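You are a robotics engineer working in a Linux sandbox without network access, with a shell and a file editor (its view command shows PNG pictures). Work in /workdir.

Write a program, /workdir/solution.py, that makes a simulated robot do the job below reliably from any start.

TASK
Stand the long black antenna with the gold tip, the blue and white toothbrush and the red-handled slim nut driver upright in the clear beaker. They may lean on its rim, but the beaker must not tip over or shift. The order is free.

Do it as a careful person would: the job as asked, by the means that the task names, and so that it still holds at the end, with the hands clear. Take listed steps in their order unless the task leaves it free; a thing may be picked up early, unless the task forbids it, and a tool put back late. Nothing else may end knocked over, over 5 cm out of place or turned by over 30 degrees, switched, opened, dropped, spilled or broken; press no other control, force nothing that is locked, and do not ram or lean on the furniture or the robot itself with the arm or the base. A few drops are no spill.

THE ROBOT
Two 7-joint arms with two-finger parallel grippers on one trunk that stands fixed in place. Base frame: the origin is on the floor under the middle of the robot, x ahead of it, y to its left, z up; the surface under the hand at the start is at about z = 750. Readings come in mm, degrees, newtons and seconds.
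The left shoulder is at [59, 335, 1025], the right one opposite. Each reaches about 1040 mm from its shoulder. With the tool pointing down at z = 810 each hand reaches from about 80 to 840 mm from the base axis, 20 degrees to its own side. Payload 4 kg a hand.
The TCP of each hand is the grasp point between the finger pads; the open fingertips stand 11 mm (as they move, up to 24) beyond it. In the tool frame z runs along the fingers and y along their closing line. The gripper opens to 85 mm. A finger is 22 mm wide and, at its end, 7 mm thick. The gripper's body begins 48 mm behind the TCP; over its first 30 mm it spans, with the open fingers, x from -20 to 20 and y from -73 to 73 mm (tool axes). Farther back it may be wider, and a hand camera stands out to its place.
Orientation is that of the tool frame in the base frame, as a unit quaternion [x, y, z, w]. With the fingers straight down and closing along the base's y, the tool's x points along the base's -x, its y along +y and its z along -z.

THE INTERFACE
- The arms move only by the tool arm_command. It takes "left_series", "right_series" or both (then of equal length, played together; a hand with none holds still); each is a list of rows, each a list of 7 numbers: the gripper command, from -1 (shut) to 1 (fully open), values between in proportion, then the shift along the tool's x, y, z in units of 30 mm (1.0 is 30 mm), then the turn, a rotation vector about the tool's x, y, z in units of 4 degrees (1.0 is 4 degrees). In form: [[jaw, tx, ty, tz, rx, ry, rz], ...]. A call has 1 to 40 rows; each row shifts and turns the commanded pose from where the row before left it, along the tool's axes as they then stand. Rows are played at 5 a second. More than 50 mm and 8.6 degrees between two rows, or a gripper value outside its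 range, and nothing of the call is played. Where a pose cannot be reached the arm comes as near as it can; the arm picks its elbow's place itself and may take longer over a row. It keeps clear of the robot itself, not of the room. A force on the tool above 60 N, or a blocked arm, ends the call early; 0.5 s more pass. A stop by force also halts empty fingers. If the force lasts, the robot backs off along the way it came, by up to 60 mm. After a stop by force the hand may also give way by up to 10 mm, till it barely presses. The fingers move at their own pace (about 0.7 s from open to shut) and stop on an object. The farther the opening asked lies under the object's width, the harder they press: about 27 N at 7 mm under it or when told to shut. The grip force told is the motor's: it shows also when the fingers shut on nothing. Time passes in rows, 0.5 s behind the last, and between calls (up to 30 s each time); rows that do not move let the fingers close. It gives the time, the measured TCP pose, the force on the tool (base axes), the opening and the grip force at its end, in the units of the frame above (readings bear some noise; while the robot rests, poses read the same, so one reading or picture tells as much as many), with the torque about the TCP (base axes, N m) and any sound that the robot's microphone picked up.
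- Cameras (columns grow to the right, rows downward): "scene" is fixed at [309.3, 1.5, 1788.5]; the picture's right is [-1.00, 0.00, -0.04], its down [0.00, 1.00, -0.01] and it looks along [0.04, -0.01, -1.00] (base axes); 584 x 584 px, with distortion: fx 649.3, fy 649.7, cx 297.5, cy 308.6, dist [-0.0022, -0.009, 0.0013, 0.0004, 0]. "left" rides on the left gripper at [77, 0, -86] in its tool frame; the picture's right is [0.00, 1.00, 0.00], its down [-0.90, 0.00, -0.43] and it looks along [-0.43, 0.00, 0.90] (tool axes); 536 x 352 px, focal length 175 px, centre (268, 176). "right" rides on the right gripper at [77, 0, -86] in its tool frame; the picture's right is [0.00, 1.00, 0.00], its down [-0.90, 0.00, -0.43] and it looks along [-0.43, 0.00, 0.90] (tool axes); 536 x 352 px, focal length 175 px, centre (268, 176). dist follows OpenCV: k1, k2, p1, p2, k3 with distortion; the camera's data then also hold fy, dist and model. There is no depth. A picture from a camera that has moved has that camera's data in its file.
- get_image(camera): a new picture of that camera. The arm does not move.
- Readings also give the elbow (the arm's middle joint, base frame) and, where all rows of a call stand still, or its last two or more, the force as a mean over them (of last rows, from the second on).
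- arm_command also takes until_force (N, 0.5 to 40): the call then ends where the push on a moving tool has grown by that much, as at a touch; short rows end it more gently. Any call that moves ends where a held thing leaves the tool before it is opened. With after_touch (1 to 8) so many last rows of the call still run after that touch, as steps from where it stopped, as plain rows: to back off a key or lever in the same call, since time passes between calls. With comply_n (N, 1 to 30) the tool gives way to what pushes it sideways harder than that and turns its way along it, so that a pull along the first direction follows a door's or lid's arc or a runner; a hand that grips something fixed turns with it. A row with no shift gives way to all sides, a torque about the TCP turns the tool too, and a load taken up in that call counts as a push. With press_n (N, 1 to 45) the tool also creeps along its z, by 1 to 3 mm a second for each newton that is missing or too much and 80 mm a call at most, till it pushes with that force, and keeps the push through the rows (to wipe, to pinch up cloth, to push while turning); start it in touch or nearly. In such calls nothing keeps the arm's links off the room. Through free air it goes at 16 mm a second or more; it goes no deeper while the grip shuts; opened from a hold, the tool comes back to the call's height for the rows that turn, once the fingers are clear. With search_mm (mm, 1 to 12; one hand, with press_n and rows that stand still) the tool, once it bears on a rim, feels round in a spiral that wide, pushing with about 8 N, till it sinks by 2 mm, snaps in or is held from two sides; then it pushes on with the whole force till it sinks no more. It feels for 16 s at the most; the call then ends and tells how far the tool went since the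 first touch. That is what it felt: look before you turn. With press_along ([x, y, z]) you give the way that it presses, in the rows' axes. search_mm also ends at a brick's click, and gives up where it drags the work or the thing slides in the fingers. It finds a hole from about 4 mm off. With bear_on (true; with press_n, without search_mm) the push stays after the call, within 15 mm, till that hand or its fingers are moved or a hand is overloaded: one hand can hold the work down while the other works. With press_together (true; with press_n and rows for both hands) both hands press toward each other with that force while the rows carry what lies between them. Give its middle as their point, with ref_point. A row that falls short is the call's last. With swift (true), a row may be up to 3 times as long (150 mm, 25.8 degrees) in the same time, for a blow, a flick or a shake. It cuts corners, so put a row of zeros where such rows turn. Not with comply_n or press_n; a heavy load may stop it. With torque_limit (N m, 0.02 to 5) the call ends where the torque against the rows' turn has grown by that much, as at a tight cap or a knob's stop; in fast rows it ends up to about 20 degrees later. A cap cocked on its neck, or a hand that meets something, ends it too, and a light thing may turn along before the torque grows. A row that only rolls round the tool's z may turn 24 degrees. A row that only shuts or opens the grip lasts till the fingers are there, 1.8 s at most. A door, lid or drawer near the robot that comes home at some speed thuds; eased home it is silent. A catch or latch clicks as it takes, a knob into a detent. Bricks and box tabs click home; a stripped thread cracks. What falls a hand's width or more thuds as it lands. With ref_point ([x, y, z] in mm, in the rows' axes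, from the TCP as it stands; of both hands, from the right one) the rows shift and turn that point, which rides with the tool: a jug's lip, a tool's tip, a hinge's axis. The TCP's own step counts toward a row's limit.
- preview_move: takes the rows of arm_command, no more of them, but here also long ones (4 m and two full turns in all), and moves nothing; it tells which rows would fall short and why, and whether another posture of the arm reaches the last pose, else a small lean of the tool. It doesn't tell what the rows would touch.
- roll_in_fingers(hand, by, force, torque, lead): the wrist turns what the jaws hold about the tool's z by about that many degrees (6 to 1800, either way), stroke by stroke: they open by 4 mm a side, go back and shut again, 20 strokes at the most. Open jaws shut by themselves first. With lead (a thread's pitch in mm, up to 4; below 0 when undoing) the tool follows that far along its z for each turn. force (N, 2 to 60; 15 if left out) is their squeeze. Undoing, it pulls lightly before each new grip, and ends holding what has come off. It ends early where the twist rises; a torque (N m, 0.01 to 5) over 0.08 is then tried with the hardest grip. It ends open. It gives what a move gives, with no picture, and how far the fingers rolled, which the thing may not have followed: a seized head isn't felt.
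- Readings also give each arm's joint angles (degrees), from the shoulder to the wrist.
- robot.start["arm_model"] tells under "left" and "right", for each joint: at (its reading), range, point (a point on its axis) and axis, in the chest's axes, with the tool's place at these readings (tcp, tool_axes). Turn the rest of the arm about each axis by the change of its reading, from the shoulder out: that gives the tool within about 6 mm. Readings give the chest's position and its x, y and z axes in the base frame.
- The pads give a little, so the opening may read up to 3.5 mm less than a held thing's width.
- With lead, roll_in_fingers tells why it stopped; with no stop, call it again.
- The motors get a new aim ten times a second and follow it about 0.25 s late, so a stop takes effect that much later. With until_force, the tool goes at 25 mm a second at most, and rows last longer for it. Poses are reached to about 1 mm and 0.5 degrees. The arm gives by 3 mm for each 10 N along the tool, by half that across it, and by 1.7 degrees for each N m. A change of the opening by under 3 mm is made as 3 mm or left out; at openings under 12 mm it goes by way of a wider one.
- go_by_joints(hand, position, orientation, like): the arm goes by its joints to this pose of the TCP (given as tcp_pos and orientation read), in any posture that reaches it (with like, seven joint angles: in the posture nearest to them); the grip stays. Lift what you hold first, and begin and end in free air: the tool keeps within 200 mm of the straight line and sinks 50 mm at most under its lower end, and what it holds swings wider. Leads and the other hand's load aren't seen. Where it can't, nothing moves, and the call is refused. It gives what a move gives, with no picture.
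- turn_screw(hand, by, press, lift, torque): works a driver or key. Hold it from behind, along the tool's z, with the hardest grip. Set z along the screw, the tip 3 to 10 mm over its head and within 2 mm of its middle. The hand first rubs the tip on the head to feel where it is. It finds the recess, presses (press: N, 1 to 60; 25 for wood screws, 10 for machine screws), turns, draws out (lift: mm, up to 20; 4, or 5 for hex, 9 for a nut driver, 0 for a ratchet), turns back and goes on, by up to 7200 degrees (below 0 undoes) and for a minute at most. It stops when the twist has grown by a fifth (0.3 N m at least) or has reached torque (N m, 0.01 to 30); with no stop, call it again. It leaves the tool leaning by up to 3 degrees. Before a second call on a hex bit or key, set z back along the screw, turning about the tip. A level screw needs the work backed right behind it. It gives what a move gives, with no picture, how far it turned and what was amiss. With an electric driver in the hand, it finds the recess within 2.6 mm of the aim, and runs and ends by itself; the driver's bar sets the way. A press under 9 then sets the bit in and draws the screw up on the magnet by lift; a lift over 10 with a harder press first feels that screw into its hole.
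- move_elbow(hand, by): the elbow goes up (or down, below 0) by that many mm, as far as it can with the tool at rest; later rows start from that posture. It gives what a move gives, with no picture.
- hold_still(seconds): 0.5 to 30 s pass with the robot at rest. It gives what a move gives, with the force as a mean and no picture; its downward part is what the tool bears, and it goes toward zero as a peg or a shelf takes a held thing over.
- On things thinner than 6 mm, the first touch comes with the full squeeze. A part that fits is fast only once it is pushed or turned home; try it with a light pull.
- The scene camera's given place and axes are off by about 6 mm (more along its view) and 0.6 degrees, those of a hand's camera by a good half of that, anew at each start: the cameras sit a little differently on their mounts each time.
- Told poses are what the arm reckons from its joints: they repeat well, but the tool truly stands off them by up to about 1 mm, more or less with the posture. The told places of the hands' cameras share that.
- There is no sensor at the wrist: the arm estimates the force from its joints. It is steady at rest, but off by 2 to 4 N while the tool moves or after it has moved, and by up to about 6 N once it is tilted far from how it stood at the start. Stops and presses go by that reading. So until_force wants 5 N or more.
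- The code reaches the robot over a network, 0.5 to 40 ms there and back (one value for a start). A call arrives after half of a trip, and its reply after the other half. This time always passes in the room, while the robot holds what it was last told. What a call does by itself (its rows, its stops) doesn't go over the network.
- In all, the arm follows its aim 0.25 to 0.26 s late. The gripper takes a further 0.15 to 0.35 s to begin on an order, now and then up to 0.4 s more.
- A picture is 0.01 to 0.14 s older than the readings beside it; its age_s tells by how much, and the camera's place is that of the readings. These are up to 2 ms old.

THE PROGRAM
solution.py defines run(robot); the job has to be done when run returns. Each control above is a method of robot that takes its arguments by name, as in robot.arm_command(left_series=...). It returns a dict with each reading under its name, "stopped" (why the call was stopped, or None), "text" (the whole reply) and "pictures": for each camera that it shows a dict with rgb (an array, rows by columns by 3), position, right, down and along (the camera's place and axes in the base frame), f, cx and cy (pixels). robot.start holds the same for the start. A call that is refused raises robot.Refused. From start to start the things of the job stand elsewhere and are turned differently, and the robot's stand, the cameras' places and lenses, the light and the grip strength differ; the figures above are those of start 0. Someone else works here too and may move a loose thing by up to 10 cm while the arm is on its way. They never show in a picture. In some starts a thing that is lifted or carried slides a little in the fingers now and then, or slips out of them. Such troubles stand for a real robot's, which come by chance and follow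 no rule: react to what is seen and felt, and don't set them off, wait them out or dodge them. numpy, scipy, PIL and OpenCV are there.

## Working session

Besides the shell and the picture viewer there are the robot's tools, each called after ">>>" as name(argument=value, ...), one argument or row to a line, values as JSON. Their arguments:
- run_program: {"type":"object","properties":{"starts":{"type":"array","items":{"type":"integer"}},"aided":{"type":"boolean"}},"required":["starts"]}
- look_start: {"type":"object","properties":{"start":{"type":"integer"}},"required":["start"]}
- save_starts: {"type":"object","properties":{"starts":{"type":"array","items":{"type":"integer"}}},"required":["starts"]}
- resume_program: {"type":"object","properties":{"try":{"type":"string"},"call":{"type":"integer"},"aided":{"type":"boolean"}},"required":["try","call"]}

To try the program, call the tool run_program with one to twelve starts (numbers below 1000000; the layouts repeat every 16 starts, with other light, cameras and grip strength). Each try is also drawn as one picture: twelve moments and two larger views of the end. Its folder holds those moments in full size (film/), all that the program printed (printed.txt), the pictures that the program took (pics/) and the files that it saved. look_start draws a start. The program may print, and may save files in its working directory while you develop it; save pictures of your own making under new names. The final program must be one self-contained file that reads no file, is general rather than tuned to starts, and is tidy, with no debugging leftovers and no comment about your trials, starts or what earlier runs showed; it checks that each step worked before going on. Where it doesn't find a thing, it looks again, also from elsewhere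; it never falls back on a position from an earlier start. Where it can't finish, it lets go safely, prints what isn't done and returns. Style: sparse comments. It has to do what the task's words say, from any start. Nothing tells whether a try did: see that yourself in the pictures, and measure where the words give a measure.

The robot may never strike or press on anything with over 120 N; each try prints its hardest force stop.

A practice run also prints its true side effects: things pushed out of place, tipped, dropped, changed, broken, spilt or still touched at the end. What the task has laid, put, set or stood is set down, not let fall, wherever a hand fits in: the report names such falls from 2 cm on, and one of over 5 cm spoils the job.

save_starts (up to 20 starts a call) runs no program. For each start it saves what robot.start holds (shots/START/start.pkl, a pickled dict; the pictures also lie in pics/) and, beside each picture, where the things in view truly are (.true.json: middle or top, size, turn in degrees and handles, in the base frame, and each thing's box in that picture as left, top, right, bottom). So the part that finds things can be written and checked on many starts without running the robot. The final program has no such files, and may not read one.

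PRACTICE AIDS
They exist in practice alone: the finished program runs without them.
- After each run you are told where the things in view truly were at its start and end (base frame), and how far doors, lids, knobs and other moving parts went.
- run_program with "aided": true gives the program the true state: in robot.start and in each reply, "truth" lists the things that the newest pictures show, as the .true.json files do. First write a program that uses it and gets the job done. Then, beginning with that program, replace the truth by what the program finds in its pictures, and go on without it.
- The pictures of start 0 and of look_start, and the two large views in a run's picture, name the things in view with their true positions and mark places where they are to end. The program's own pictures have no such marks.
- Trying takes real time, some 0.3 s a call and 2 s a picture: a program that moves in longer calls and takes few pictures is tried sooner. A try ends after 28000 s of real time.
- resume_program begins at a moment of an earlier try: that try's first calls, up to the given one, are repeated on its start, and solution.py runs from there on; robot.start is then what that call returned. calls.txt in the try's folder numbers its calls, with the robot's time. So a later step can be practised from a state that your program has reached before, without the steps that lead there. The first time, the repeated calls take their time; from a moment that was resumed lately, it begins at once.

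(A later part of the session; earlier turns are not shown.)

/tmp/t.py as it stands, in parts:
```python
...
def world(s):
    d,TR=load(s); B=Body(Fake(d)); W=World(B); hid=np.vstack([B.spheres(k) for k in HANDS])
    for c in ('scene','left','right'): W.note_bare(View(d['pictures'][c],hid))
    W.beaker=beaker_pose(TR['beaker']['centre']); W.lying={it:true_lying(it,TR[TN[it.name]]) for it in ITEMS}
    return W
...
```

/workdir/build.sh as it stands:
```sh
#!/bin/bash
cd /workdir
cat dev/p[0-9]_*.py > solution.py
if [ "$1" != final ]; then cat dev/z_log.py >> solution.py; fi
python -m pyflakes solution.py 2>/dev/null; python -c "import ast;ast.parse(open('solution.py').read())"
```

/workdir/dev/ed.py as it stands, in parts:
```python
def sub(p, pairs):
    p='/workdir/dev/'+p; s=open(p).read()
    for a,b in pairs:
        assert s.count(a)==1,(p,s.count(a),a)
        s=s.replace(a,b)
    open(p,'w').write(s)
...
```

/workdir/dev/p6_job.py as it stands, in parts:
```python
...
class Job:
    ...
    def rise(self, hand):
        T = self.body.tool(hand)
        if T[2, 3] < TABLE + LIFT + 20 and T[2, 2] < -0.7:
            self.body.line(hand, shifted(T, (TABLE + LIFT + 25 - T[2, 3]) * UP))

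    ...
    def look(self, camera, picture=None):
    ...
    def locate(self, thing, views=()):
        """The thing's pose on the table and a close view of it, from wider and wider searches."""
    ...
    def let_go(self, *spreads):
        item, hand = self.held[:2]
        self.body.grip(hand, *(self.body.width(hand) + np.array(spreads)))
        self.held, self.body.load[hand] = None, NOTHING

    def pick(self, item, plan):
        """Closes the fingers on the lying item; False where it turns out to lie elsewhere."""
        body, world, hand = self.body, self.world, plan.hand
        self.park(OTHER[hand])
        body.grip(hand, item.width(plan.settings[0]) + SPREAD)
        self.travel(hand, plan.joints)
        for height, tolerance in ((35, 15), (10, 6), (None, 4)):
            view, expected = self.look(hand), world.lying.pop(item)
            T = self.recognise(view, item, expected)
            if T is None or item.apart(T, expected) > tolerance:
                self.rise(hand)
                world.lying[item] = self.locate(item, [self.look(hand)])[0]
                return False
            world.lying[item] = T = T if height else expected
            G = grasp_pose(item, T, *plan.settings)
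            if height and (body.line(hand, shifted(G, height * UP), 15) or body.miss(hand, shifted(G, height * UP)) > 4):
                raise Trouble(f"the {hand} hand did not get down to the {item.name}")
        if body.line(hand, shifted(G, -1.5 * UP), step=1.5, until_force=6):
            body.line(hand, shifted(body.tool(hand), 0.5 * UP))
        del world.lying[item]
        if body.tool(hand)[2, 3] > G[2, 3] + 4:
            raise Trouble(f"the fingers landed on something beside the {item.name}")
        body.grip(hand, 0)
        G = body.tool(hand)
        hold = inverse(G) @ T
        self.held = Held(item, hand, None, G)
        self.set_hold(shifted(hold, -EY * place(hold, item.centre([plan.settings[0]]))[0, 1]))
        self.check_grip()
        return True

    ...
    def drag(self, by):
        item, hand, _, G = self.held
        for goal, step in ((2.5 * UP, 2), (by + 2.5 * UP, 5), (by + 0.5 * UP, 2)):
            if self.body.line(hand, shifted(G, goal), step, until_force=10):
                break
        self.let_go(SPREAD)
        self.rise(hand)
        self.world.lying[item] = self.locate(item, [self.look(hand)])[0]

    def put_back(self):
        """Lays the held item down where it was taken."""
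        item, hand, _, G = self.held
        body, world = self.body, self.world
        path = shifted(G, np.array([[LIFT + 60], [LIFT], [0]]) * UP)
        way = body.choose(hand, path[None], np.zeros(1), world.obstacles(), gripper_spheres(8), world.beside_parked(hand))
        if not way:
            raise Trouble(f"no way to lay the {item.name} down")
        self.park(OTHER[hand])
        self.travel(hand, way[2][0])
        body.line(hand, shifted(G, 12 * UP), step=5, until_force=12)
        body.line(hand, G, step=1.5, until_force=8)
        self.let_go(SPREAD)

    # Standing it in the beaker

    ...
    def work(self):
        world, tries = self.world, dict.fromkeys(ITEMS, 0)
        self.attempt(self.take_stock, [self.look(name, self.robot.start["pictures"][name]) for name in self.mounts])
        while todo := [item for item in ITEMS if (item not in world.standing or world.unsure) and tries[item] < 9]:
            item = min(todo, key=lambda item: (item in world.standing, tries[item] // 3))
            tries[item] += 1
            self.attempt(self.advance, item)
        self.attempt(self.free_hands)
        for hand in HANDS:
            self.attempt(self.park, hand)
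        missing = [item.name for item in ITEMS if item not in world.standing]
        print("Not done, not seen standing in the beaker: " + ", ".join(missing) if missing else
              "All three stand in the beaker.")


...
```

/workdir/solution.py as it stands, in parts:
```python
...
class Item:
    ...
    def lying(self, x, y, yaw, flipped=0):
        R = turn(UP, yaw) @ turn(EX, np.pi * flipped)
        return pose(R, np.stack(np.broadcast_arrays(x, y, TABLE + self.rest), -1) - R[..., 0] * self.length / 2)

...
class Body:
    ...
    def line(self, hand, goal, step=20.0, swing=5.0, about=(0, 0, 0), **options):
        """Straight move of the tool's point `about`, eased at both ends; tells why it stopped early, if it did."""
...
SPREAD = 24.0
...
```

```bash
cd /workdir && cat dev/p4_motion.py dev/p5_plan.py
```

```text
# ---------------------------------------------------------------- moving

class Trouble(Exception):
    pass


class Body:
    """The two arms: readings, straight moves and free moves round obstacles."""

    CRUISE = TABLE + 80
    MAST = np.array([(-50, 0, z, 60) for z in range(800, 1700, 60)], float)

    def __init__(self, robot):
        self.robot, self.reading = robot, robot.start
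        self.arms = {h: Arm(robot.start, h) for h in HANDS}
        self.opening = {h: 85.0 for h in HANDS}
        self.load = {h: NOTHING for h in HANDS}
        self.rng = np.random.default_rng(1)

    def tool(self, hand):
        R = Rotation.from_quat(self.reading[hand + "_orientation"]).as_matrix()
        return pose(R, self.reading[hand + "_tcp_pos"])

    def joints(self, hand):
        return rad(self.reading[hand + "_joint angles"])

    def width(self, hand):
        return self.reading[hand + "_grip_width"]

    def hand_spheres(self, hand):
        return np.vstack([gripper_spheres(np.clip(self.width(hand), 0, 85)), self.load[hand]])

    def spheres(self, hand, q=None):
        return np.vstack(self.arms[hand].spheres(self.joints(hand) if q is None else q, self.hand_spheres(hand)))

    def play(self, hand, poses, openings=None, **options):
        rows, last = [], self.tool(hand)
        if openings is None:
            openings = [self.opening[hand]] * len(poses)
        for T, opening in zip(poses, openings):
            step = inverse(last) @ T
            rows.append([float(v) for v in (opening / 42.5 - 1, *step[:3, 3] / 30,
                                            *np.degrees(rotvec(step[:3, :3])) / 4)])
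            last = T
        self.reading = self.robot.arm_command(**{hand + "_series": rows}, **options)
        self.opening[hand] = openings[-1]
        return self.reading["stopped"]

    def line(self, hand, goal, step=20.0, swing=5.0, about=(0, 0, 0), **options):
        """Straight move of the tool's point `about`, eased at both ends; tells why it stopped early, if it did."""
        pivot = pose(np.eye(3), about)
        A, B = self.tool(hand) @ pivot, goal @ pivot
        angle = np.degrees(norm(rotvec(A[:3, :3].T @ B[:3, :3])))
        n = int(np.clip(np.ceil(1.3 * max(norm(B[:3, 3] - A[:3, 3]) / step, angle / swing)), 1, 38))
        t = np.arange(1, n + 1) / n
        t = 0.5 * t + 0.5 * (3 - 2 * t) * t * t
        return self.play(hand, list(between(A, B, t) @ inverse(pivot)) + [goal], **options)

    def miss(self, hand, goal):
        error = inverse(self.tool(hand)) @ goal
        return norm(error[:3, 3]) + 100 * norm(rotvec(error[:3, :3]))

    def grip(self, hand, *openings):
        self.play(hand, [self.tool(hand)] * len(openings), openings)

    def room(self, hand, q, things, other, hand_spheres, floor=CRUISE):
        """Clearance in mm, beyond the safety margins, of postures q."""
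        arm = self.arms[hand]
        links, tool = arm.spheres(q, hand_spheres)
        both = np.concatenate([links, tool], -2)
        x, y, z, r = np.moveaxis(both, -1, 0)
        low = np.concatenate([np.full(links.shape[-2], max(floor, TABLE + 35)), np.full(len(hand_spheres), floor)])
        bounds = np.minimum.reduce([z - r - low - np.clip(-y - 600, 0, 150), x - r + 200, 1050 - x, 900 - np.abs(y)])
        column = np.array([(*arm.point[0, :2], z, 55) for z in range(780, 1060, 50)])
        own = norm(tool[..., None, :3] - links[..., None, :5, :3], axis=-1) - tool[..., None, 3] - 58
        return np.minimum.reduce([bounds.min(-1), gaps(both, np.vstack([other, self.MAST])) - 30, gaps(both, things),
                                  gaps(both[..., 10:, :], column) - 25, own.min((-1, -2)) - 25])

    def other(self, hand, q=None):
        name = OTHER[hand]
        column = [(*self.arms[name].point[0, :2], z, 55) for z in range(780, 1060, 50)]
        return np.vstack([self.spheres(name, q), column])

    def choose(self, hand, paths, cost, things, shape, other, extra=None, since=None, stay=False):
        """The cheapest of the paths (n, m, 4, 4) as (cost, index, joints along it), or None.

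        A path is entered from free air in any posture, or with `stay` in the posture `since`."""
        if not len(paths):
            return None
        arm = self.arms[hand]
        since = self.joints(hand) if since is None else since
        if stay:
            Q = np.broadcast_to(since, (len(paths), 7))
            Q = np.stack([Q, arm.refine(Q, paths[:, -1], 6)[0]], 1)[:, None]
        else:
            Q = np.stack([arm.postures(paths[:, k]) for k in (0, -1)], 2)
        total = arm.strain(Q).max(-1) + cost[:, None] + 0.12 * norm(Q[:, :, 0] - since, axis=-1)
        total += np.maximum(0, np.abs(Q[:, :, 1] - Q[:, :, 0]).max(-1) - 0.6) * 4
        order = np.argsort(total, axis=None)[:1200]
        order = order[np.isfinite(total.flat[order])]
        best = None
        for chunk in np.array_split(order, len(order) // 60 + 1):
            if not len(chunk) or (best and best[0] <= total.flat[chunk[0]]):
                break
            i, j = np.unravel_index(chunk, total.shape)
            q, track, score = Q[i, j, 0], [], total[i, j]
            for k in range(paths.shape[1]):
                q, error = arm.refine(q, paths[i, k])
                airborne = k == 0 and not stay
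                room = self.room(hand, q, things if airborne else things[:0], other, shape, self.CRUISE * airborne)
                score = np.where((error < 0.2) & (room > 2) & (arm.margin(q) > rad(4)), score, np.inf)
                track.append(q)
            if extra:
                score = score + extra(i, q)
            k = np.argmin(score)
            if np.isfinite(score[k]) and (not best or score[k] < best[0]):
                best = score[k], i[k], np.array(track)[:, k]
        return best

    def route(self, hand, goal, things):
        """Joint waypoints to the goal, through a random roadmap where the direct way is barred."""
        arm, start = self.arms[hand], self.joints(hand)
        other, shape = self.other(hand), self.hand_spheres(hand)
        ends = self.room(hand, np.array([start, goal]), things, other, shape)
        weight = np.array([1.5, 1.5, 1.2, 1.2, 0.8, 0.8, 0.5])

        def free(a, b):
            q = np.linspace(a, b, int(norm((b - a) * weight) / 0.03) + 3)
            near = np.stack([norm((q - end) * weight, axis=1) for end in (start, goal)], 1)
            need = np.minimum(12, (np.minimum(ends, 12) - 1 + 60 * near).min(1))
            return all((self.room(hand, q[k::4], things, other, shape) >= need[k::4]).all()
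                       for k in (2, 0, 1, 3) if k < len(q))

        if free(start, goal):
            return [goal]
        back, up = (v[1:, None] for v in combos([0, 50, 110], [0, 50, 110]))
        escapes = [arm.refine(np.tile(q, (len(up), 1)), shifted(T, up * UP - back * T[:3, 2]))[0]
                   for q, T in ((start, arm.fk(start)), (goal, arm.fk(goal)))]
        escapes = [q for q in np.vstack(escapes) if arm.margin(q) > rad(3)]
        for spread in (0.2, 0.45, 0.8, 0.3, 0.6):
            t = np.clip(self.rng.uniform(-0.15, 1.15, (500, 1)), 0, 1)
            nodes = start + t * (goal - start) + self.rng.normal(0, spread, (500, 7)) * self.rng.uniform(0.3, 1, (500, 1))
            nodes = nodes[arm.margin(nodes) > rad(5)]
            nodes = nodes[self.room(hand, nodes, things, other, shape) > 20][:150]
            nodes = np.vstack([start, goal, *escapes, nodes])
            tips = arm.fk(nodes)[:, :3, 3]
            cost = norm((nodes[:, None] - nodes) * weight, axis=-1) + norm(tips[:, None] - tips, axis=-1) / 300 + 0.1
            checked = set()
            for _ in range(250):
                length, before = dijkstra(cost, indices=0, return_predecessors=True)
                if not np.isfinite(length[1]):
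                    break
                path = [1]
                while path[0] != 0:
                    path.insert(0, before[path[0]])
                for a, b in zip(path, path[1:]):
                    if (a, b) not in checked and not free(nodes[a], nodes[b]):
                        cost[a, b] = cost[b, a] = 0
                        cost[[a, b]] *= 1.01
                        break
                    checked.add((a, b))
                else:
                    return list(nodes[path[1:]])
        raise Trouble(f"no free way for the {hand} arm")

    def travel(self, hand, goal, things, check):
        arm = self.arms[hand]
        for waypoint in self.route(hand, goal, things):
            start = self.joints(hand)
            legs = int(np.ceil(np.abs((waypoint - start) * [1.3, 1.3, 1.3, 1.3, 1, 1, 0.6]).max() / rad(40) + 1e-6))
            for q in np.linspace(start, waypoint, legs + 1)[1:]:
                T = arm.fk(q)
                self.reading = self.robot.go_by_joints(
                    hand=hand, position=T[:3, 3].tolist(), like=np.degrees(q).tolist(),
                    orientation=Rotation.from_matrix(T[:3, :3]).as_quat().tolist())
                check()
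                if self.reading["stopped"] or self.miss(hand, T) > 15:
                    raise Trouble(f"the {hand} arm stopped on its way: {self.reading['stopped']}")


# ---------------------------------------------------------------- planning

LIFT = 95.0
SPREAD = 24.0
RELEASE = 14.0
RETREAT = 75.0
HOVER = 3.0
CAMERA = np.array([77.0, 0, -86])
# The toothbrush's foot slides on the glass, so the other two stand close together behind it.
FORMATION = {DRIVER: rad(130), ANTENNA: rad(-145), BRUSH: 0.0}


def beaker_spheres(beaker):
    ring = heading(rad(np.arange(0, 360, 18)))
    walls = [(*(r * d + z * UP), size) for r, z, size in ((30, 66, 5.5), (23, 50, 12), (19, 16, 13)) for d in ring]
    return place_spheres(beaker, np.array(walls + [(0, 0, 36, 32)]))


def grown(spheres, by):
    return spheres + (0, 0, 0, by)


def short_of(gap, wanted, scale):
    return (np.maximum(0, wanted - gap) / scale) ** 2


def standing_pose(item, foot, lean, way, roll):
    """In the beaker's frame: foot on the floor, leaning toward the heading `way`; at roll 0 the bend points that way."""
    u = heading(way)
    axis = u * np.sin(lean)[..., None] + UP * np.cos(lean)[..., None]
    R = frame(axis, u)[..., [2, 0, 1]] @ turn(EX, roll)
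    s = item.spheres[0, 0]
    height = FLOOR_Z + s * (np.cos(lean) + np.sin(lean))
    return pose(R, np.concatenate([foot, height[..., None]], -1) - axis * s)


def wall_gap(item, T):
    s = np.arange(4, 104, 3.0)
    centre, (wide, tall) = place(T, item.centre(s)), item.radii(s).T
    k = dot(unit(centre * (1, 1, 0)), T[..., None, :3, 1]) ** 2
    gap = np.interp(centre[..., 2], (FLOOR_Z, RIM_Z), (FLOOR_RADIUS, RIM_INNER)) - norm(centre[..., :2], axis=-1)
    above = centre[..., 2] - RIM_Z
    gap = np.where(above > 0, np.hypot(np.maximum(gap, 0), above), gap)
    return (gap - np.sqrt(wide ** 2 * k + tall ** 2 * (1 - k))).min(-1)


def lean_to_rim(item, foot, way, roll, gap):
    lean = np.full(np.shape(way), rad(24))
    for step in rad(24) / 2 ** np.arange(1, 8):
        lean = lean + np.where(wall_gap(item, standing_pose(item, foot, lean, way, roll)) > gap, step, -step)
    return lean


def item_track(item, foot, way, roll, entry):
    """The item's poses in the beaker's frame: above the rim, on the way down, and leaning just short of the rim."""
    lean = np.full(len(way), item.lean) if item.flat_foot else lean_to_rim(item, foot, way, roll, 1.8)
    inside = standing_pose(item, foot, lean * entry, way, roll)
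    down = [shifted(inside, inside[..., :3, 0] * d) for d in (88, 66, 46, 26, 6)]
    return np.stack(down + [shifted(standing_pose(item, foot, lean, way, roll), HOVER * UP)], 1), lean


def track_cost(item, track, lean, inside):
    wall = wall_gap(item, track[:, 1:5]).min(1)
    beside = gaps(place_spheres(track, item.spheres), inside).min(1)
    cost = short_of(wall, 5.5, 2.5) + short_of(beside, 4, 3) + ((lean - item.lean) / rad(4.5)) ** 2
    return np.where((wall > 2.5) & (beside > -3), cost, np.inf)


def free_slots(item, inside, ways):
    """For each heading, the best foot place and entry slant among the things that are in the beaker already."""
    way, out, aside, entry = combos(ways, np.arange(-12, 19, 2.0), [-16, -8, 0, 8, 16], [0.15, 0.5, 0.85])
    keep = np.hypot(out, aside) < FLOOR_RADIUS - item.radii(5).min() - 2.5
    way, out, aside, entry = way[keep], out[keep], aside[keep], entry[keep]
    foot = (heading(way) * out[:, None] + heading(way + np.pi / 2) * aside[:, None])[:, :2]
    track, lean = item_track(item, foot, way, np.full(len(way), 0 if item.curved else np.pi / 2), entry)
    own = (aside / 9) ** 2 + item.flat_foot * ((out - 14) / 2) ** 2
    cost = track_cost(item, track, lean, inside) + own
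    best = np.argmin(cost.reshape(len(ways), -1), 1) + np.arange(len(ways)) * (len(way) // len(ways))
    best = best[np.isfinite(cost[best])]
    return foot[best], way[best], entry[best], own[best]


def grasp_pose(item, T, s, tilt, side):
    """Fingertips on the table astride the item, the tool tilted toward the item's foot."""
    toward = -(T[:3, :3] @ item.tangent(s))
    R = frame(toward * np.sin(tilt) - UP * np.cos(tilt), side * toward)
    tip = fingertip(8.0)
    p = place(T, item.centre([s]))[0] - R @ (0, 0, tip - item.rest)
    return pose(R, (p[0], p[1], TABLE + tip * np.cos(tilt) + 11 * abs(np.sin(tilt))))


def camera_poses(target, elevations, distances):
    """Tool poses that show the target clear of the fingers, with each one's elevation and distance."""
    azimuth, elevation, distance, roll = combos(rad(np.arange(0, 360, 15)), rad(elevations), distances,
                                                rad(np.arange(0, 360, 30)))
    view = -heading(azimuth) * np.cos(elevation)[:, None] - UP * np.sin(elevation)[:, None]
    R = frame(view, heading(azimuth)) @ turn(UP, roll)
    sight = unit((-0.12, 0, 1))
    R = R @ frame(sight, EX).T
    return pose(R, target - apply(R, CAMERA + distance[:, None] * sight)), elevation, distance


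Plan = namedtuple("Plan", "cost hand settings joints track")


class World:
    """What is known of the table, and the plans that follow from it."""

    def __init__(self, body):
        self.body = body
        self.beaker, self.lying, self.standing, self.tried = None, {}, {}, []
        self.bearings, self.lost, self.unsure = {}, set(), False
        self.cells = table_grid(10, 0, (220, 1100, -950, 950))
        self.bare = np.zeros(self.cells.shape[:2], bool)
        self.parked = {hand: self.side_posture(hand) for hand in HANDS}

    def note_bare(self, view):
        wood, seen = view.on_plane(view.wood, self.cells)
        self.bare |= seen & (wood > 0.5)

    def bareness(self, points):
        index = np.round((points[..., :2] - self.cells[0, 0, :2]) / 10).astype(int)
        i, j = np.moveaxis(np.clip(index, 0, np.array(self.bare.shape) - 1), -1, 0)
        return self.bare[i, j] & (i == index[..., 0]) & (j == index[..., 1])

    def clutter(self):
        """Spheres over every part of the table that has not been seen bare, apart from the job's own things."""
        taken = cv2.morphologyEx((~self.bare).astype(np.uint8), cv2.MORPH_OPEN, np.ones((2, 2), np.uint8))
        cells = self.cells[1::3, 1::3][cv2.dilate(taken, np.ones((2, 2), np.uint8))[1::3, 1::3] > 0]
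        own = np.vstack([self.obstacles(), self.flat_things()]) * (1, 1, 0, 1) + (0, 0, TABLE, 0)
        cells = np.column_stack([cells + 42 * UP, np.full(len(cells), 28.0)])
        return cells[gaps(cells[:, None] - (0, 0, 42, 28), own) > 18]

    def upright_things(self, but=None):
        return np.vstack([NOTHING] + [place_spheres(self.beaker @ T, item.spheres)
                                      for item, T in self.standing.items() if item is not but])

    def flat_things(self, but=None):
        return np.vstack([NOTHING] + [place_spheres(T, item.spheres)
                                      for item, T in self.lying.items() if item is not but])

    def obstacles(self, margin=0.0):
        """The beaker and its contents; while these are unsure, all the room that they could take."""
        if self.beaker is None:
            return NOTHING
        halo = place_spheres(self.beaker, np.array([(0, 0, 130, 80.0)])) if self.unsure else NOTHING
        return grown(np.vstack([beaker_spheres(self.beaker), self.upright_things(), halo]), margin)

    def side_posture(self, hand):
        """A posture with the hand raised at the arm's own side."""
        arm = self.body.arms[hand]
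        poses = pose(frame(-UP, heading(rad(np.arange(0, 360, 30)))), (290, arm.side * 610, TABLE + 300))
        options = arm.postures(poses).reshape(-1, 7)
        return options[np.argmin(arm.strain(options) + 0.1 * np.abs(options[:, [4, 6]]).sum(1))]

    def beside_parked(self, hand):
        return self.body.other(hand, self.parked[OTHER[hand]])

    def clutter_cost(self, hand, shape, clutter):
        def cost(_, q):
            spheres = np.concatenate(self.body.arms[hand].spheres(q, shape[8:]), -2)
            return np.minimum(short_of(gaps(spheres, clutter), 12, 15), 6)
        return cost

    def grasps(self, item, holds=None, tilts=None):
        """Ways to take the lying item, best first."""
        T, found = self.lying[item], []
        solid, flat, clutter = self.obstacles(), self.flat_things(item), self.clutter()
        for settings in zip(*combos(holds or item.holds, rad(tilts or item.tilts), [1, -1])):
            G, shape = grasp_pose(item, T, *settings), gripper_spheres(item.width(settings[0]) + SPREAD)
            path = shifted(G, np.linspace(LIFT, 0, 6)[:, None] * UP)
            gap = min(gaps(place_spheres(path, shape), solid).min(), gaps(place_spheres(G, shape), flat) + 2)
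            if gap < 2:
                continue
            cost = short_of(gap, 14, 6) + abs(settings[0] - item.best_hold) / 40 + abs(settings[1]) / rad(20)
            cost += 2 * (1 - self.bareness(place(G, shape[:4, :3] + (0, 0, 5))).mean())
            for hand in HANDS:
                choice = self.body.choose(hand, path[None, [0, 3, 5]], np.array([cost]), NOTHING, shape,
                                          self.beside_parked(hand), self.clutter_cost(hand, shape, clutter),
                                          self.parked[hand])
                if choice:
                    repeats = self.tried.count((item, hand, settings))
                    found.append(Plan(choice[0] + 0.7 * repeats, hand, settings, choice[2][0], None))
        return sorted(found, key=lambda plan: plan.cost)

    def slots(self, item, turns=rad(np.arange(0, 360, 15))):
        bearing = self.bearings.get(item, 0.0)
        inside = place_spheres(inverse(self.beaker), self.upright_things())
        foot, way, entry, cost = free_slots(item, inside, bearing + turns)
        return foot, way, entry, cost + (item in self.bearings) * np.minimum((wrap(way - bearing) / rad(20)) ** 2, 4)

    def arrange(self):
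        """Settles which way each item is to lean, by playing the rest of the job through for each choice."""
        grasps = {item: list({(plan.hand, plan.settings[2]): plan for plan in self.grasps(item)[::-1]}.values())
                  for item in ITEMS if item in self.lying}
        least = np.inf
        for way, side in zip(*combos(rad(np.arange(0, 360, 20)), (1, -1))):
            trial = copy.copy(self)
            trial.lying, trial.standing = dict(self.lying), dict(self.standing)
            trial.bearings = {item: way + side * offset for item, offset in FORMATION.items()}
            leans = {item: item.middle(T) for item, T in self.standing.items()}
            total = sum((wrap(np.arctan2(y, x) - trial.bearings[item]) / rad(20)) ** 2 for item, (x, y, _) in leans.items())
            for item in grasps:
                plan = total < least and trial.plan(item, trial.slots(item, np.zeros(1)), grasps[item])
                total += plan.cost if plan else 25
                if plan:
                    trial.standing[item] = inverse(self.beaker) @ shifted(plan.track[-1], -HOVER * UP)
                    del trial.lying[item]
            if total < least:
                least, self.bearings = total, trial.bearings

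    def insertion(self, item, hand, hold, slots, since, other, near=None):
        """The best way into the beaker for an item that sits in the hand at `hold`: (cost, item track, joints)."""
        k, roll = combos(np.arange(len(slots[0])), rad(np.arange(0, 360, 15)))
        if not len(k):
            return None
        foot, way, entry, cost = (a[k] for a in slots)
        track, lean = item_track(item, foot, way, roll, entry)
        upright = self.upright_things()
        cost = cost + track_cost(item, track, lean, place_spheres(inverse(self.beaker), upright))
        cost += 1.2 * (1 - np.cos(roll)) if item.curved else item.flatness * np.cos(roll) ** 2
        track = self.beaker @ track
        for other_item, T in self.lying.items():
            if other_item is not item:
                shape = place_spheres(grasp_pose(other_item, T, other_item.best_hold, 0, 1), gripper_spheres(35))
                cost += 0.5 * np.minimum(short_of(gaps(place_spheres(track[:, -1], item.spheres), shape), 35, 15), 6)
        tools = track @ inverse(hold)
        width = item.width(item.best_hold)
        shut, open_ = gripper_spheres(width), gripper_spheres(width + RELEASE)
        away = tools[:, -1:] @ pose(np.eye(3), -UP * np.linspace(0, RETREAT, 4)[:, None])
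        solid = self.obstacles()
        gap = np.minimum(gaps(place_spheres(tools, shut), solid).min(1), gaps(place_spheres(away, open_), solid).min(1))
        low = (place_spheres(away, open_) @ (0, 0, 1, -1)).min((1, 2)) - TABLE
        cost += short_of(gap, 20, 7) + short_of(low, 50, 25)
        wait = shifted(tools[:, 0], -70 * unit(tools[:, 0, :3, 2] * (1, 1, 0)) + 15 * UP)
        keep = np.isfinite(cost) & (gap > 5) & (low > 18)
        if near is not None:
            keep &= norm(rotvec(tr(near[:3, :3]) @ tools[:, 0, :3, :3]), axis=-1) < rad(30)
            wait = np.broadcast_to(near, wait.shape)
        paths = np.stack([wait, tools[:, 0], tools[:, 4], away[:, -1], tools[:, 5]], 1)[keep]
        shape = np.vstack([shut, place_spheres(hold, item.spheres[::2])])
        choice = self.body.choose(hand, paths, cost[keep], solid, shape, other,
                                  self.clutter_cost(hand, shut, self.clutter()), since, near is not None)
        return choice and (choice[0], track[keep][choice[1]], choice[2])

    def plan(self, item, slots, grasps):
        """The best of the grasps for which there is also a way into the beaker."""
        T, best = self.lying[item], None
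        for grasp in sorted(grasps, key=lambda plan: plan.cost):
            if best and grasp.cost + 0.5 > best.cost:
                break
            hold = inverse(grasp_pose(item, T, *grasp.settings)) @ T
            way = self.insertion(item, grasp.hand, hold, slots, grasp.joints, self.beside_parked(grasp.hand))
            if way and (not best or grasp.cost + way[0] < best.cost):
                best = grasp._replace(cost=grasp.cost + way[0], track=way[1])
        return best

    def drag(self, item):
        """For an item that cannot be taken as it lies: a grasp anywhere along it and a shift to a better place."""
        T, slots, solid, options = self.lying[item], self.slots(item), self.obstacles(), []
        grasps = self.grasps(item, range(12, int(item.length) - 10, 22), (0, 25, -25, 45, -45))
        things = np.vstack([solid, self.flat_things(item), self.clutter() - (0, 0, 38, 14)])
        trial = copy.copy(self)
        for way, distance in zip(*combos(rad(np.arange(0, 360, 45)), (50, 100))):
            steps = heading(way) * np.linspace(0, distance, 6)[:, None]
            swept = place_spheres(shifted(T, steps), item.spheres)
            gap = gaps(swept, things)
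            if gap.min() < min(gap[0], 8) - 0.5 or swept[-1, :, 0].min() < 200:
                continue
            trial.lying = {**self.lying, item: shifted(T, steps[-1])}
            after = trial.plan(item, slots, trial.grasps(item)[:3])
            cost = (after.cost if after else 30) + norm(swept[-1, :, :2].mean(0) - (430, 0)) / 200
            for grasp in grasps:
                path = shifted(grasp_pose(item, T, *grasp.settings), np.vstack([steps, steps[-1] + LIFT * UP]))
                shape, other = gripper_spheres(item.width(grasp.settings[0]) + SPREAD), self.beside_parked(grasp.hand)
                if gaps(place_spheres(path, shape), things).min() > 2 and self.body.choose(
                        grasp.hand, path[None], np.zeros(1), solid, shape, other, since=grasp.joints, stay=True):
                    options.append((cost + grasp.cost, grasp, steps[-1]))
                    break
        return min(options, key=lambda option: option[0])[1:] if options else (None, None)

    def lookout(self, hand, target, elevations, distances, other, extra=None):
        """Joints that point the hand's camera at the target, or None."""
        poses, elevation, distance = camera_poses(target, elevations, distances)
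        cost = np.abs(np.degrees(elevation) - elevations[0]) / 25 + np.abs(distance - distances[0]) / 60
        cost = cost + extra(poses) if extra else cost
        shape, solid = gripper_spheres(85), self.obstacles(25)
        spheres = place_spheres(poses, shape)
        keep = (gaps(spheres, other) > 40) & (gaps(spheres, solid) > 5)
        keep &= (spheres @ (0, 0, 1, -1)).min(1) > Body.CRUISE + 5
        choice = self.body.choose(hand, poses[keep, None], cost[keep], solid, shape, grown(other, 10))
        return choice and choice[2][0]

    def sight_cost(self, tools, points, hidden):
        """For tool poses: how much of the points their camera would miss, or see against anything but bare table."""
        eyes = place(tools, CAMERA[None])
        rays = unit(points - eyes)
        x, y, z = np.moveaxis(rays @ tools[:, :3, :3], -1, 0)
        missed = (x > 0.28 * z) | (x < -0.65 * z) | (np.abs(y) > 1.1 * z) | in_line(rays, hidden[:, :3] - eyes, hidden[:, 3])
        behind = eyes + rays * (TABLE - eyes[..., 2:]) / np.minimum(rays[..., 2:], -0.01)
        return 7 * missed.mean(1) + 2.5 * (1 - self.bareness(behind).mean(1))
```

```bash
cd /workdir && cat dev/z_log.py dev/brief.sh dev/ed.py dev/show.py
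```

```text
# ---- dev logging
import time as _time, pickle as _pickle, traceback as _tb, functools as _ft
np.set_printoptions(precision=1, suppress=True, linewidth=170)
_S = dict(clock=0, truth={}, n=0, rec=[])
_TN = {'nut driver': 'nut driver', 'toothbrush': 'toothbrush', 'antenna': 'long antenna', 'beaker': 'beaker'}
_WATCH = False
_F = open('log.txt', 'w')
def _p(*a): print(f"[{_S['clock']:4.0f}]", *a, file=_F, flush=True)
def _tru(name):
    t = _S['truth'].get(_TN[name])
    return '' if not t else f"TRUE{[int(v) for v in t['centre']]} y{t['yaw']:.0f} t{t['tilt']} z{int(t['foot_top_z'][0])}"
class _R:
    def __init__(s, r):
        s.r, s.start, s.Refused = r, r.start, r.Refused
        for t in r.start.get('truth') or []: _S['truth'][t['name']] = t
    def __getattr__(s, n):
        f = getattr(s.r, n)
        def g(**k):
            r = f(**k); _S['n'] += 1
            _S['clock'] = r.get('clock', _S['clock'])
            for t in r.get('truth') or []: _S['truth'][t['name']] = t
            if r.get('stopped') or r.get('sound'): _p('  STOP', _S['n'], n, (r.get('stopped') or '')[:75], '|', r.get('sound'))
            extra = [l for l in r['text'].split('\n') if ':' not in l[:24] and l.strip() and 'joints allow' not in l]
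            if extra and n != 'get_image' and not r.get('stopped'): _p('  TEXT', _S['n'], extra)
            if n == 'get_image': r['pictures'][k['camera']]['n'] = _S['n']
            elif _WATCH and 'truth' in r and 'job' in _S and (_S['job'].world.standing or _S['job'].held):
                j = _S['job']; tr_ = {t['name']: t for t in s.r.get_image(camera='scene')['truth']}; _S['n'] += 1
                for name in [i.name for i in j.world.standing] + ['beaker']:
                    t = tr_.get(_TN[name]); old = _S.setdefault('seen', {}).get(name)
                    if t:
                        if old and norm(np.subtract(t['centre'], old[0])) > 2.5: _p('  MOVED', name, old, '->', t['centre'], '#', _S['n'] - 1, n, k.get('hand') or [x for x in k if 'series' in x])
                        _S['seen'][name] = (t['centre'], _S['n'] - 1)
            return r
        return g
def _wrap(owner, name, show):
    f = getattr(owner, name) if owner else globals()[name]
    @_ft.wraps(f)
    def g(*a, **k):
        t = _time.process_time(); r = f(*a, **k)
        m = show(r, *a, **k)
        if m is not None: _p(name, m, f"({_time.process_time() - t:.1f}s #{_S['n']})")
        return r
    setattr(owner, name, g) if owner else globals().__setitem__(name, g)
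def _rec(tag, views, things):
    _S['rec'].append((tag, _S['n'], [(v.picture.get('n', 0), v.picture, v.pose, np.packbits(v.visible)) for v in views], [(t.name, T) for t, T in things]))
def _desc(item, T):
    ax = T[:3, 0]
    return f"foot{T[:3,3]} lean{np.degrees(np.arccos(ax[2])):.1f}@{np.degrees(np.arctan2(ax[1],ax[0])):.0f}"
def _s_recog(r, job, view, thing, near=None):
    if r is None:
        _rec('norecog', [view], [] if near is None else [(thing, near)]); return f"{thing.name} NONE {_tru(thing.name)}"
    _rec('recog', [view], [(thing, r)])
    return f"{thing.name} {thing.middle(r)} yaw{np.degrees(np.arctan2(r[1,0],r[0,0])):.0f} q{rated([view],thing.edges,r)[0]:.2f} e{evenness(view,thing,r):.2f} {_tru(thing.name)}"
def _s_held(r, views, item, T, pivot, wide=False):
    d = inverse(T) @ r[1]; _rec('held', views, [(item, r[1]), (BEAKER, _S['job'].world.beaker)])
    return f"{item.name} wide={wide} q{r[0]:.2f} {rated(views,item.edges,T)[0]:.2f} d{place(d,pivot[None])[0]-pivot} r{np.degrees(rotvec(d[:3,:3]))} mid{item.middle(r[1])} {_desc(item, r[1])} {_tru(item.name)}"
def _s_stand(r, views, item, beaker, guess=None):
    if guess is not None: return None
    return f"{item.name} global={guess is None} q{r[0]:.2f} mid{item.middle(beaker@r[1])} {_desc(item, r[1])} {_tru(item.name)}"
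_wrap(Job, 'recognise', _s_recog)
_wrap(None, 'fit_held', _s_held)
_wrap(None, 'fit_standing', _s_stand)
_wrap(Job, 'check_hold', lambda r, j, outside: f"{r} beaker {j.world.beaker[:2,3]} w{j.body.width(j.held[1])} {_tru('beaker')}")
def _s_fb(r, views, T, spread=3.0):
    import sys
    who = sys._getframe(2).f_code.co_name
    if who in ('check_hold', 'check_beaker', 'find_beaker'): return f"{who} {r[:2,3]} q{rated(views, BEAKER.edges, r)[0]:.2f}"
_wrap(None, 'fit_beaker', _s_fb)
_wrap(Job, 'check_contents', lambda r, j, v: (_rec('survey', v, [(i, j.world.beaker @ T) for i, T in j.world.standing.items()] + [(BEAKER, j.world.beaker)]) or '') + ''.join(f"\n      IN {i.name} {_desc(i, T)} mid{i.middle(j.world.beaker @ T)} {_tru(i.name)}" for i, T in j.world.standing.items()) + f" lost={[i.name for i in j.world.lost]}")
_wrap(Job, 'lower', lambda r, j, t: f"{r} {_desc(j.held.item, j.in_beaker_frame())} want {_desc(j.held.item, t[5])} F{j.body.reading[j.held.hand + '_force']}")
_print = print
def print(*a, **k):
    if 'file' not in k: _print(f"[{_S['clock']:4.0f}] PRINT", *a, file=_F, flush=True)
    _print(*a, **k)
_wrap(Job, 'check_beaker', lambda r, j, *a: f"beaker {j.world.beaker[:2,3]} {_tru('beaker')}")
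_wrap(Job, 'find_beaker', lambda r, j, *a: f"beaker {j.world.beaker[:2,3]} {_tru('beaker')} mounts {[j.mounts[h][:3,3] for h in HANDS]}")
_wrap(Job, 'pick', lambda r, j, it, pl: f"{it.name} {r} w{j.body.width(pl.hand)}" + (f" z{j.held[3][2,3]-TABLE:.1f}" if j.held else ''))
_wrap(None, 'stands_out', lambda r, v, it, T, q: f"{it.name} {r} q{q:.2f} colour{[round(float(colour_share(x, it, T)), 2) for x in v]}")
_wrap(World, 'arrange', lambda r, w: str({k.name: round(np.degrees(wrap(v))) for k, v in w.bearings.items()}))
_wrap(World, 'plan', lambda r, w, it, *a: None if w is not _S['job'].world else f"{it.name} {r and (round(float(r[0]),1), r[1], int(r[2][0]), round(np.degrees(r[2][1])), int(r[2][2]))}")
_wrap(World, 'insertion', lambda r, w, it, h, hold, sl, since, other, near=None: None if not _S['job'].held or w is not _S['job'].world else f"near={near is not None} " + (f"{r[0]:.1f} {_desc(it, inverse(w.beaker)@r[1][-1])}" if r else 'NONE'))
_run = run
_init = Job.__init__
def _i(s, r): _S['job'] = s; _init(s, r)
Job.__init__ = _i
def run(robot):
    try: _run(_R(robot))
    except Exception as e: _p(_tb.format_exc()); print('CRASH', repr(e))
    _p('end calls', _S['n'], 'cpu', round(_time.process_time()))
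    _pickle.dump(_S['rec'], open('rec.pkl', 'wb'))
#!/bin/bash
for f in /workdir/runs/$1/log.txt; do echo "== $f"; grep -E "$2" $f | sed -E 's/ \([0-9.]+s (#[0-9]+)\)/ \1/' | cut -c1-${3:-170}; done
def sub(p, pairs):
    p='/workdir/dev/'+p; s=open(p).read()
    for a,b in pairs:
        assert s.count(a)==1,(p,s.count(a),a)
        s=s.replace(a,b)
    open(p,'w').write(s)
def block(p,start,end,new):
    p='/workdir/dev/'+p; s=open(p).read(); assert s.count(start)==1,(s.count(start),start)
    i=s.index(start); j=s.index(end,i+len(start)) if end else len(s)
    open(p,'w').write(s[:i]+new+s[j:])
exec(open('/workdir/dev/lib.py').read())
TH={t.name:t for t in ITEMS+(BEAKER,)}
def recs(run): return pickle.load(open(glob.glob(f'/workdir/runs/{run}/rec.pkl')[0],'rb'))
def mkview(v):
    n,pic,P,vis=v; V=View(pic,np.zeros((0,4))); V.pose=P; V.visible=np.unpackbits(vis)[:V.wood.size].reshape(V.wood.shape)>0; return V
if __name__=='__main__':
    R=recs(sys.argv[1]); ims=[]
    if len(sys.argv)==2: print([(i,r[0],r[1]) for i,r in enumerate(R)]); sys.exit()
    half=int(os.environ.get('H',130)); k=float(os.environ.get('K',2))
    for i in sys.argv[2:]:
        tag,n,views,things=R[int(i)]
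        for v in views:
            V=mkview(v); th=[(TH[nm].edges,T) for nm,T in things]
            c=TH[things[0][0]].middle(things[0][1]) if things else V.pose[:3,3]+200*V.pose[:3,2]
            im=draw(V,[] if os.environ.get('RAW') else th,k,half,c,True); cv2.putText(im,f'{i} {tag} #{v[0]}',(4,14),0,.5,(255,255,0),1); ims.append(im)
    sheet(ims,int(os.environ.get('N',min(len(ims),4 if len(ims)>6 or len(ims)==4 else 3))))
```

```bash
cd /workdir && python - <<'E'
exec(open('dev/ed.py').read())
sub('p6_job.py',[
("((35, 15), (10, 6), (None, 4))","((35, 15), (10, 8), (None, 7))"),
("""                self.rise(hand)
                world.lying[item] = self.locate(item, [self.look(hand)])[0]
                return False
""","""                self.find_again(item, hand)
                return False
"""),
("""    def pick(self, item, plan):
""","""    def find_again(self, item, hand):
        self.rise(hand)
        self.world.lying[item] = self.locate(item, [self.look(hand)])[0]

    def pick(self, item, plan):
"""),
("""        self.let_go(SPREAD)
        self.rise(hand)
        self.world.lying[item] = self.locate(item, [self.look(hand)])[0]
""","""        self.let_go(SPREAD)
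        self.find_again(item, hand)
"""),
("""        body.line(hand, G, step=1.5, until_force=8)
        self.let_go(SPREAD)
""","""        body.line(hand, G, step=1.5, until_force=8)
        self.let_go(SPREAD)
        self.find_again(item, hand)
"""),
("tries[item] < 9]","tries[item] < 12]"),
("tries[item] // 3","tries[item] // 4"),
])
E
./build.sh && tail -5 solution.py
```

```text
def run(robot):
    try: _run(_R(robot))
    except Exception as e: _p(_tb.format_exc()); print('CRASH', repr(e))
    _p('end calls', _S['n'], 'cpu', round(_time.process_time()))
    _pickle.dump(_S['rec'], open('rec.pkl', 'wb'))
```

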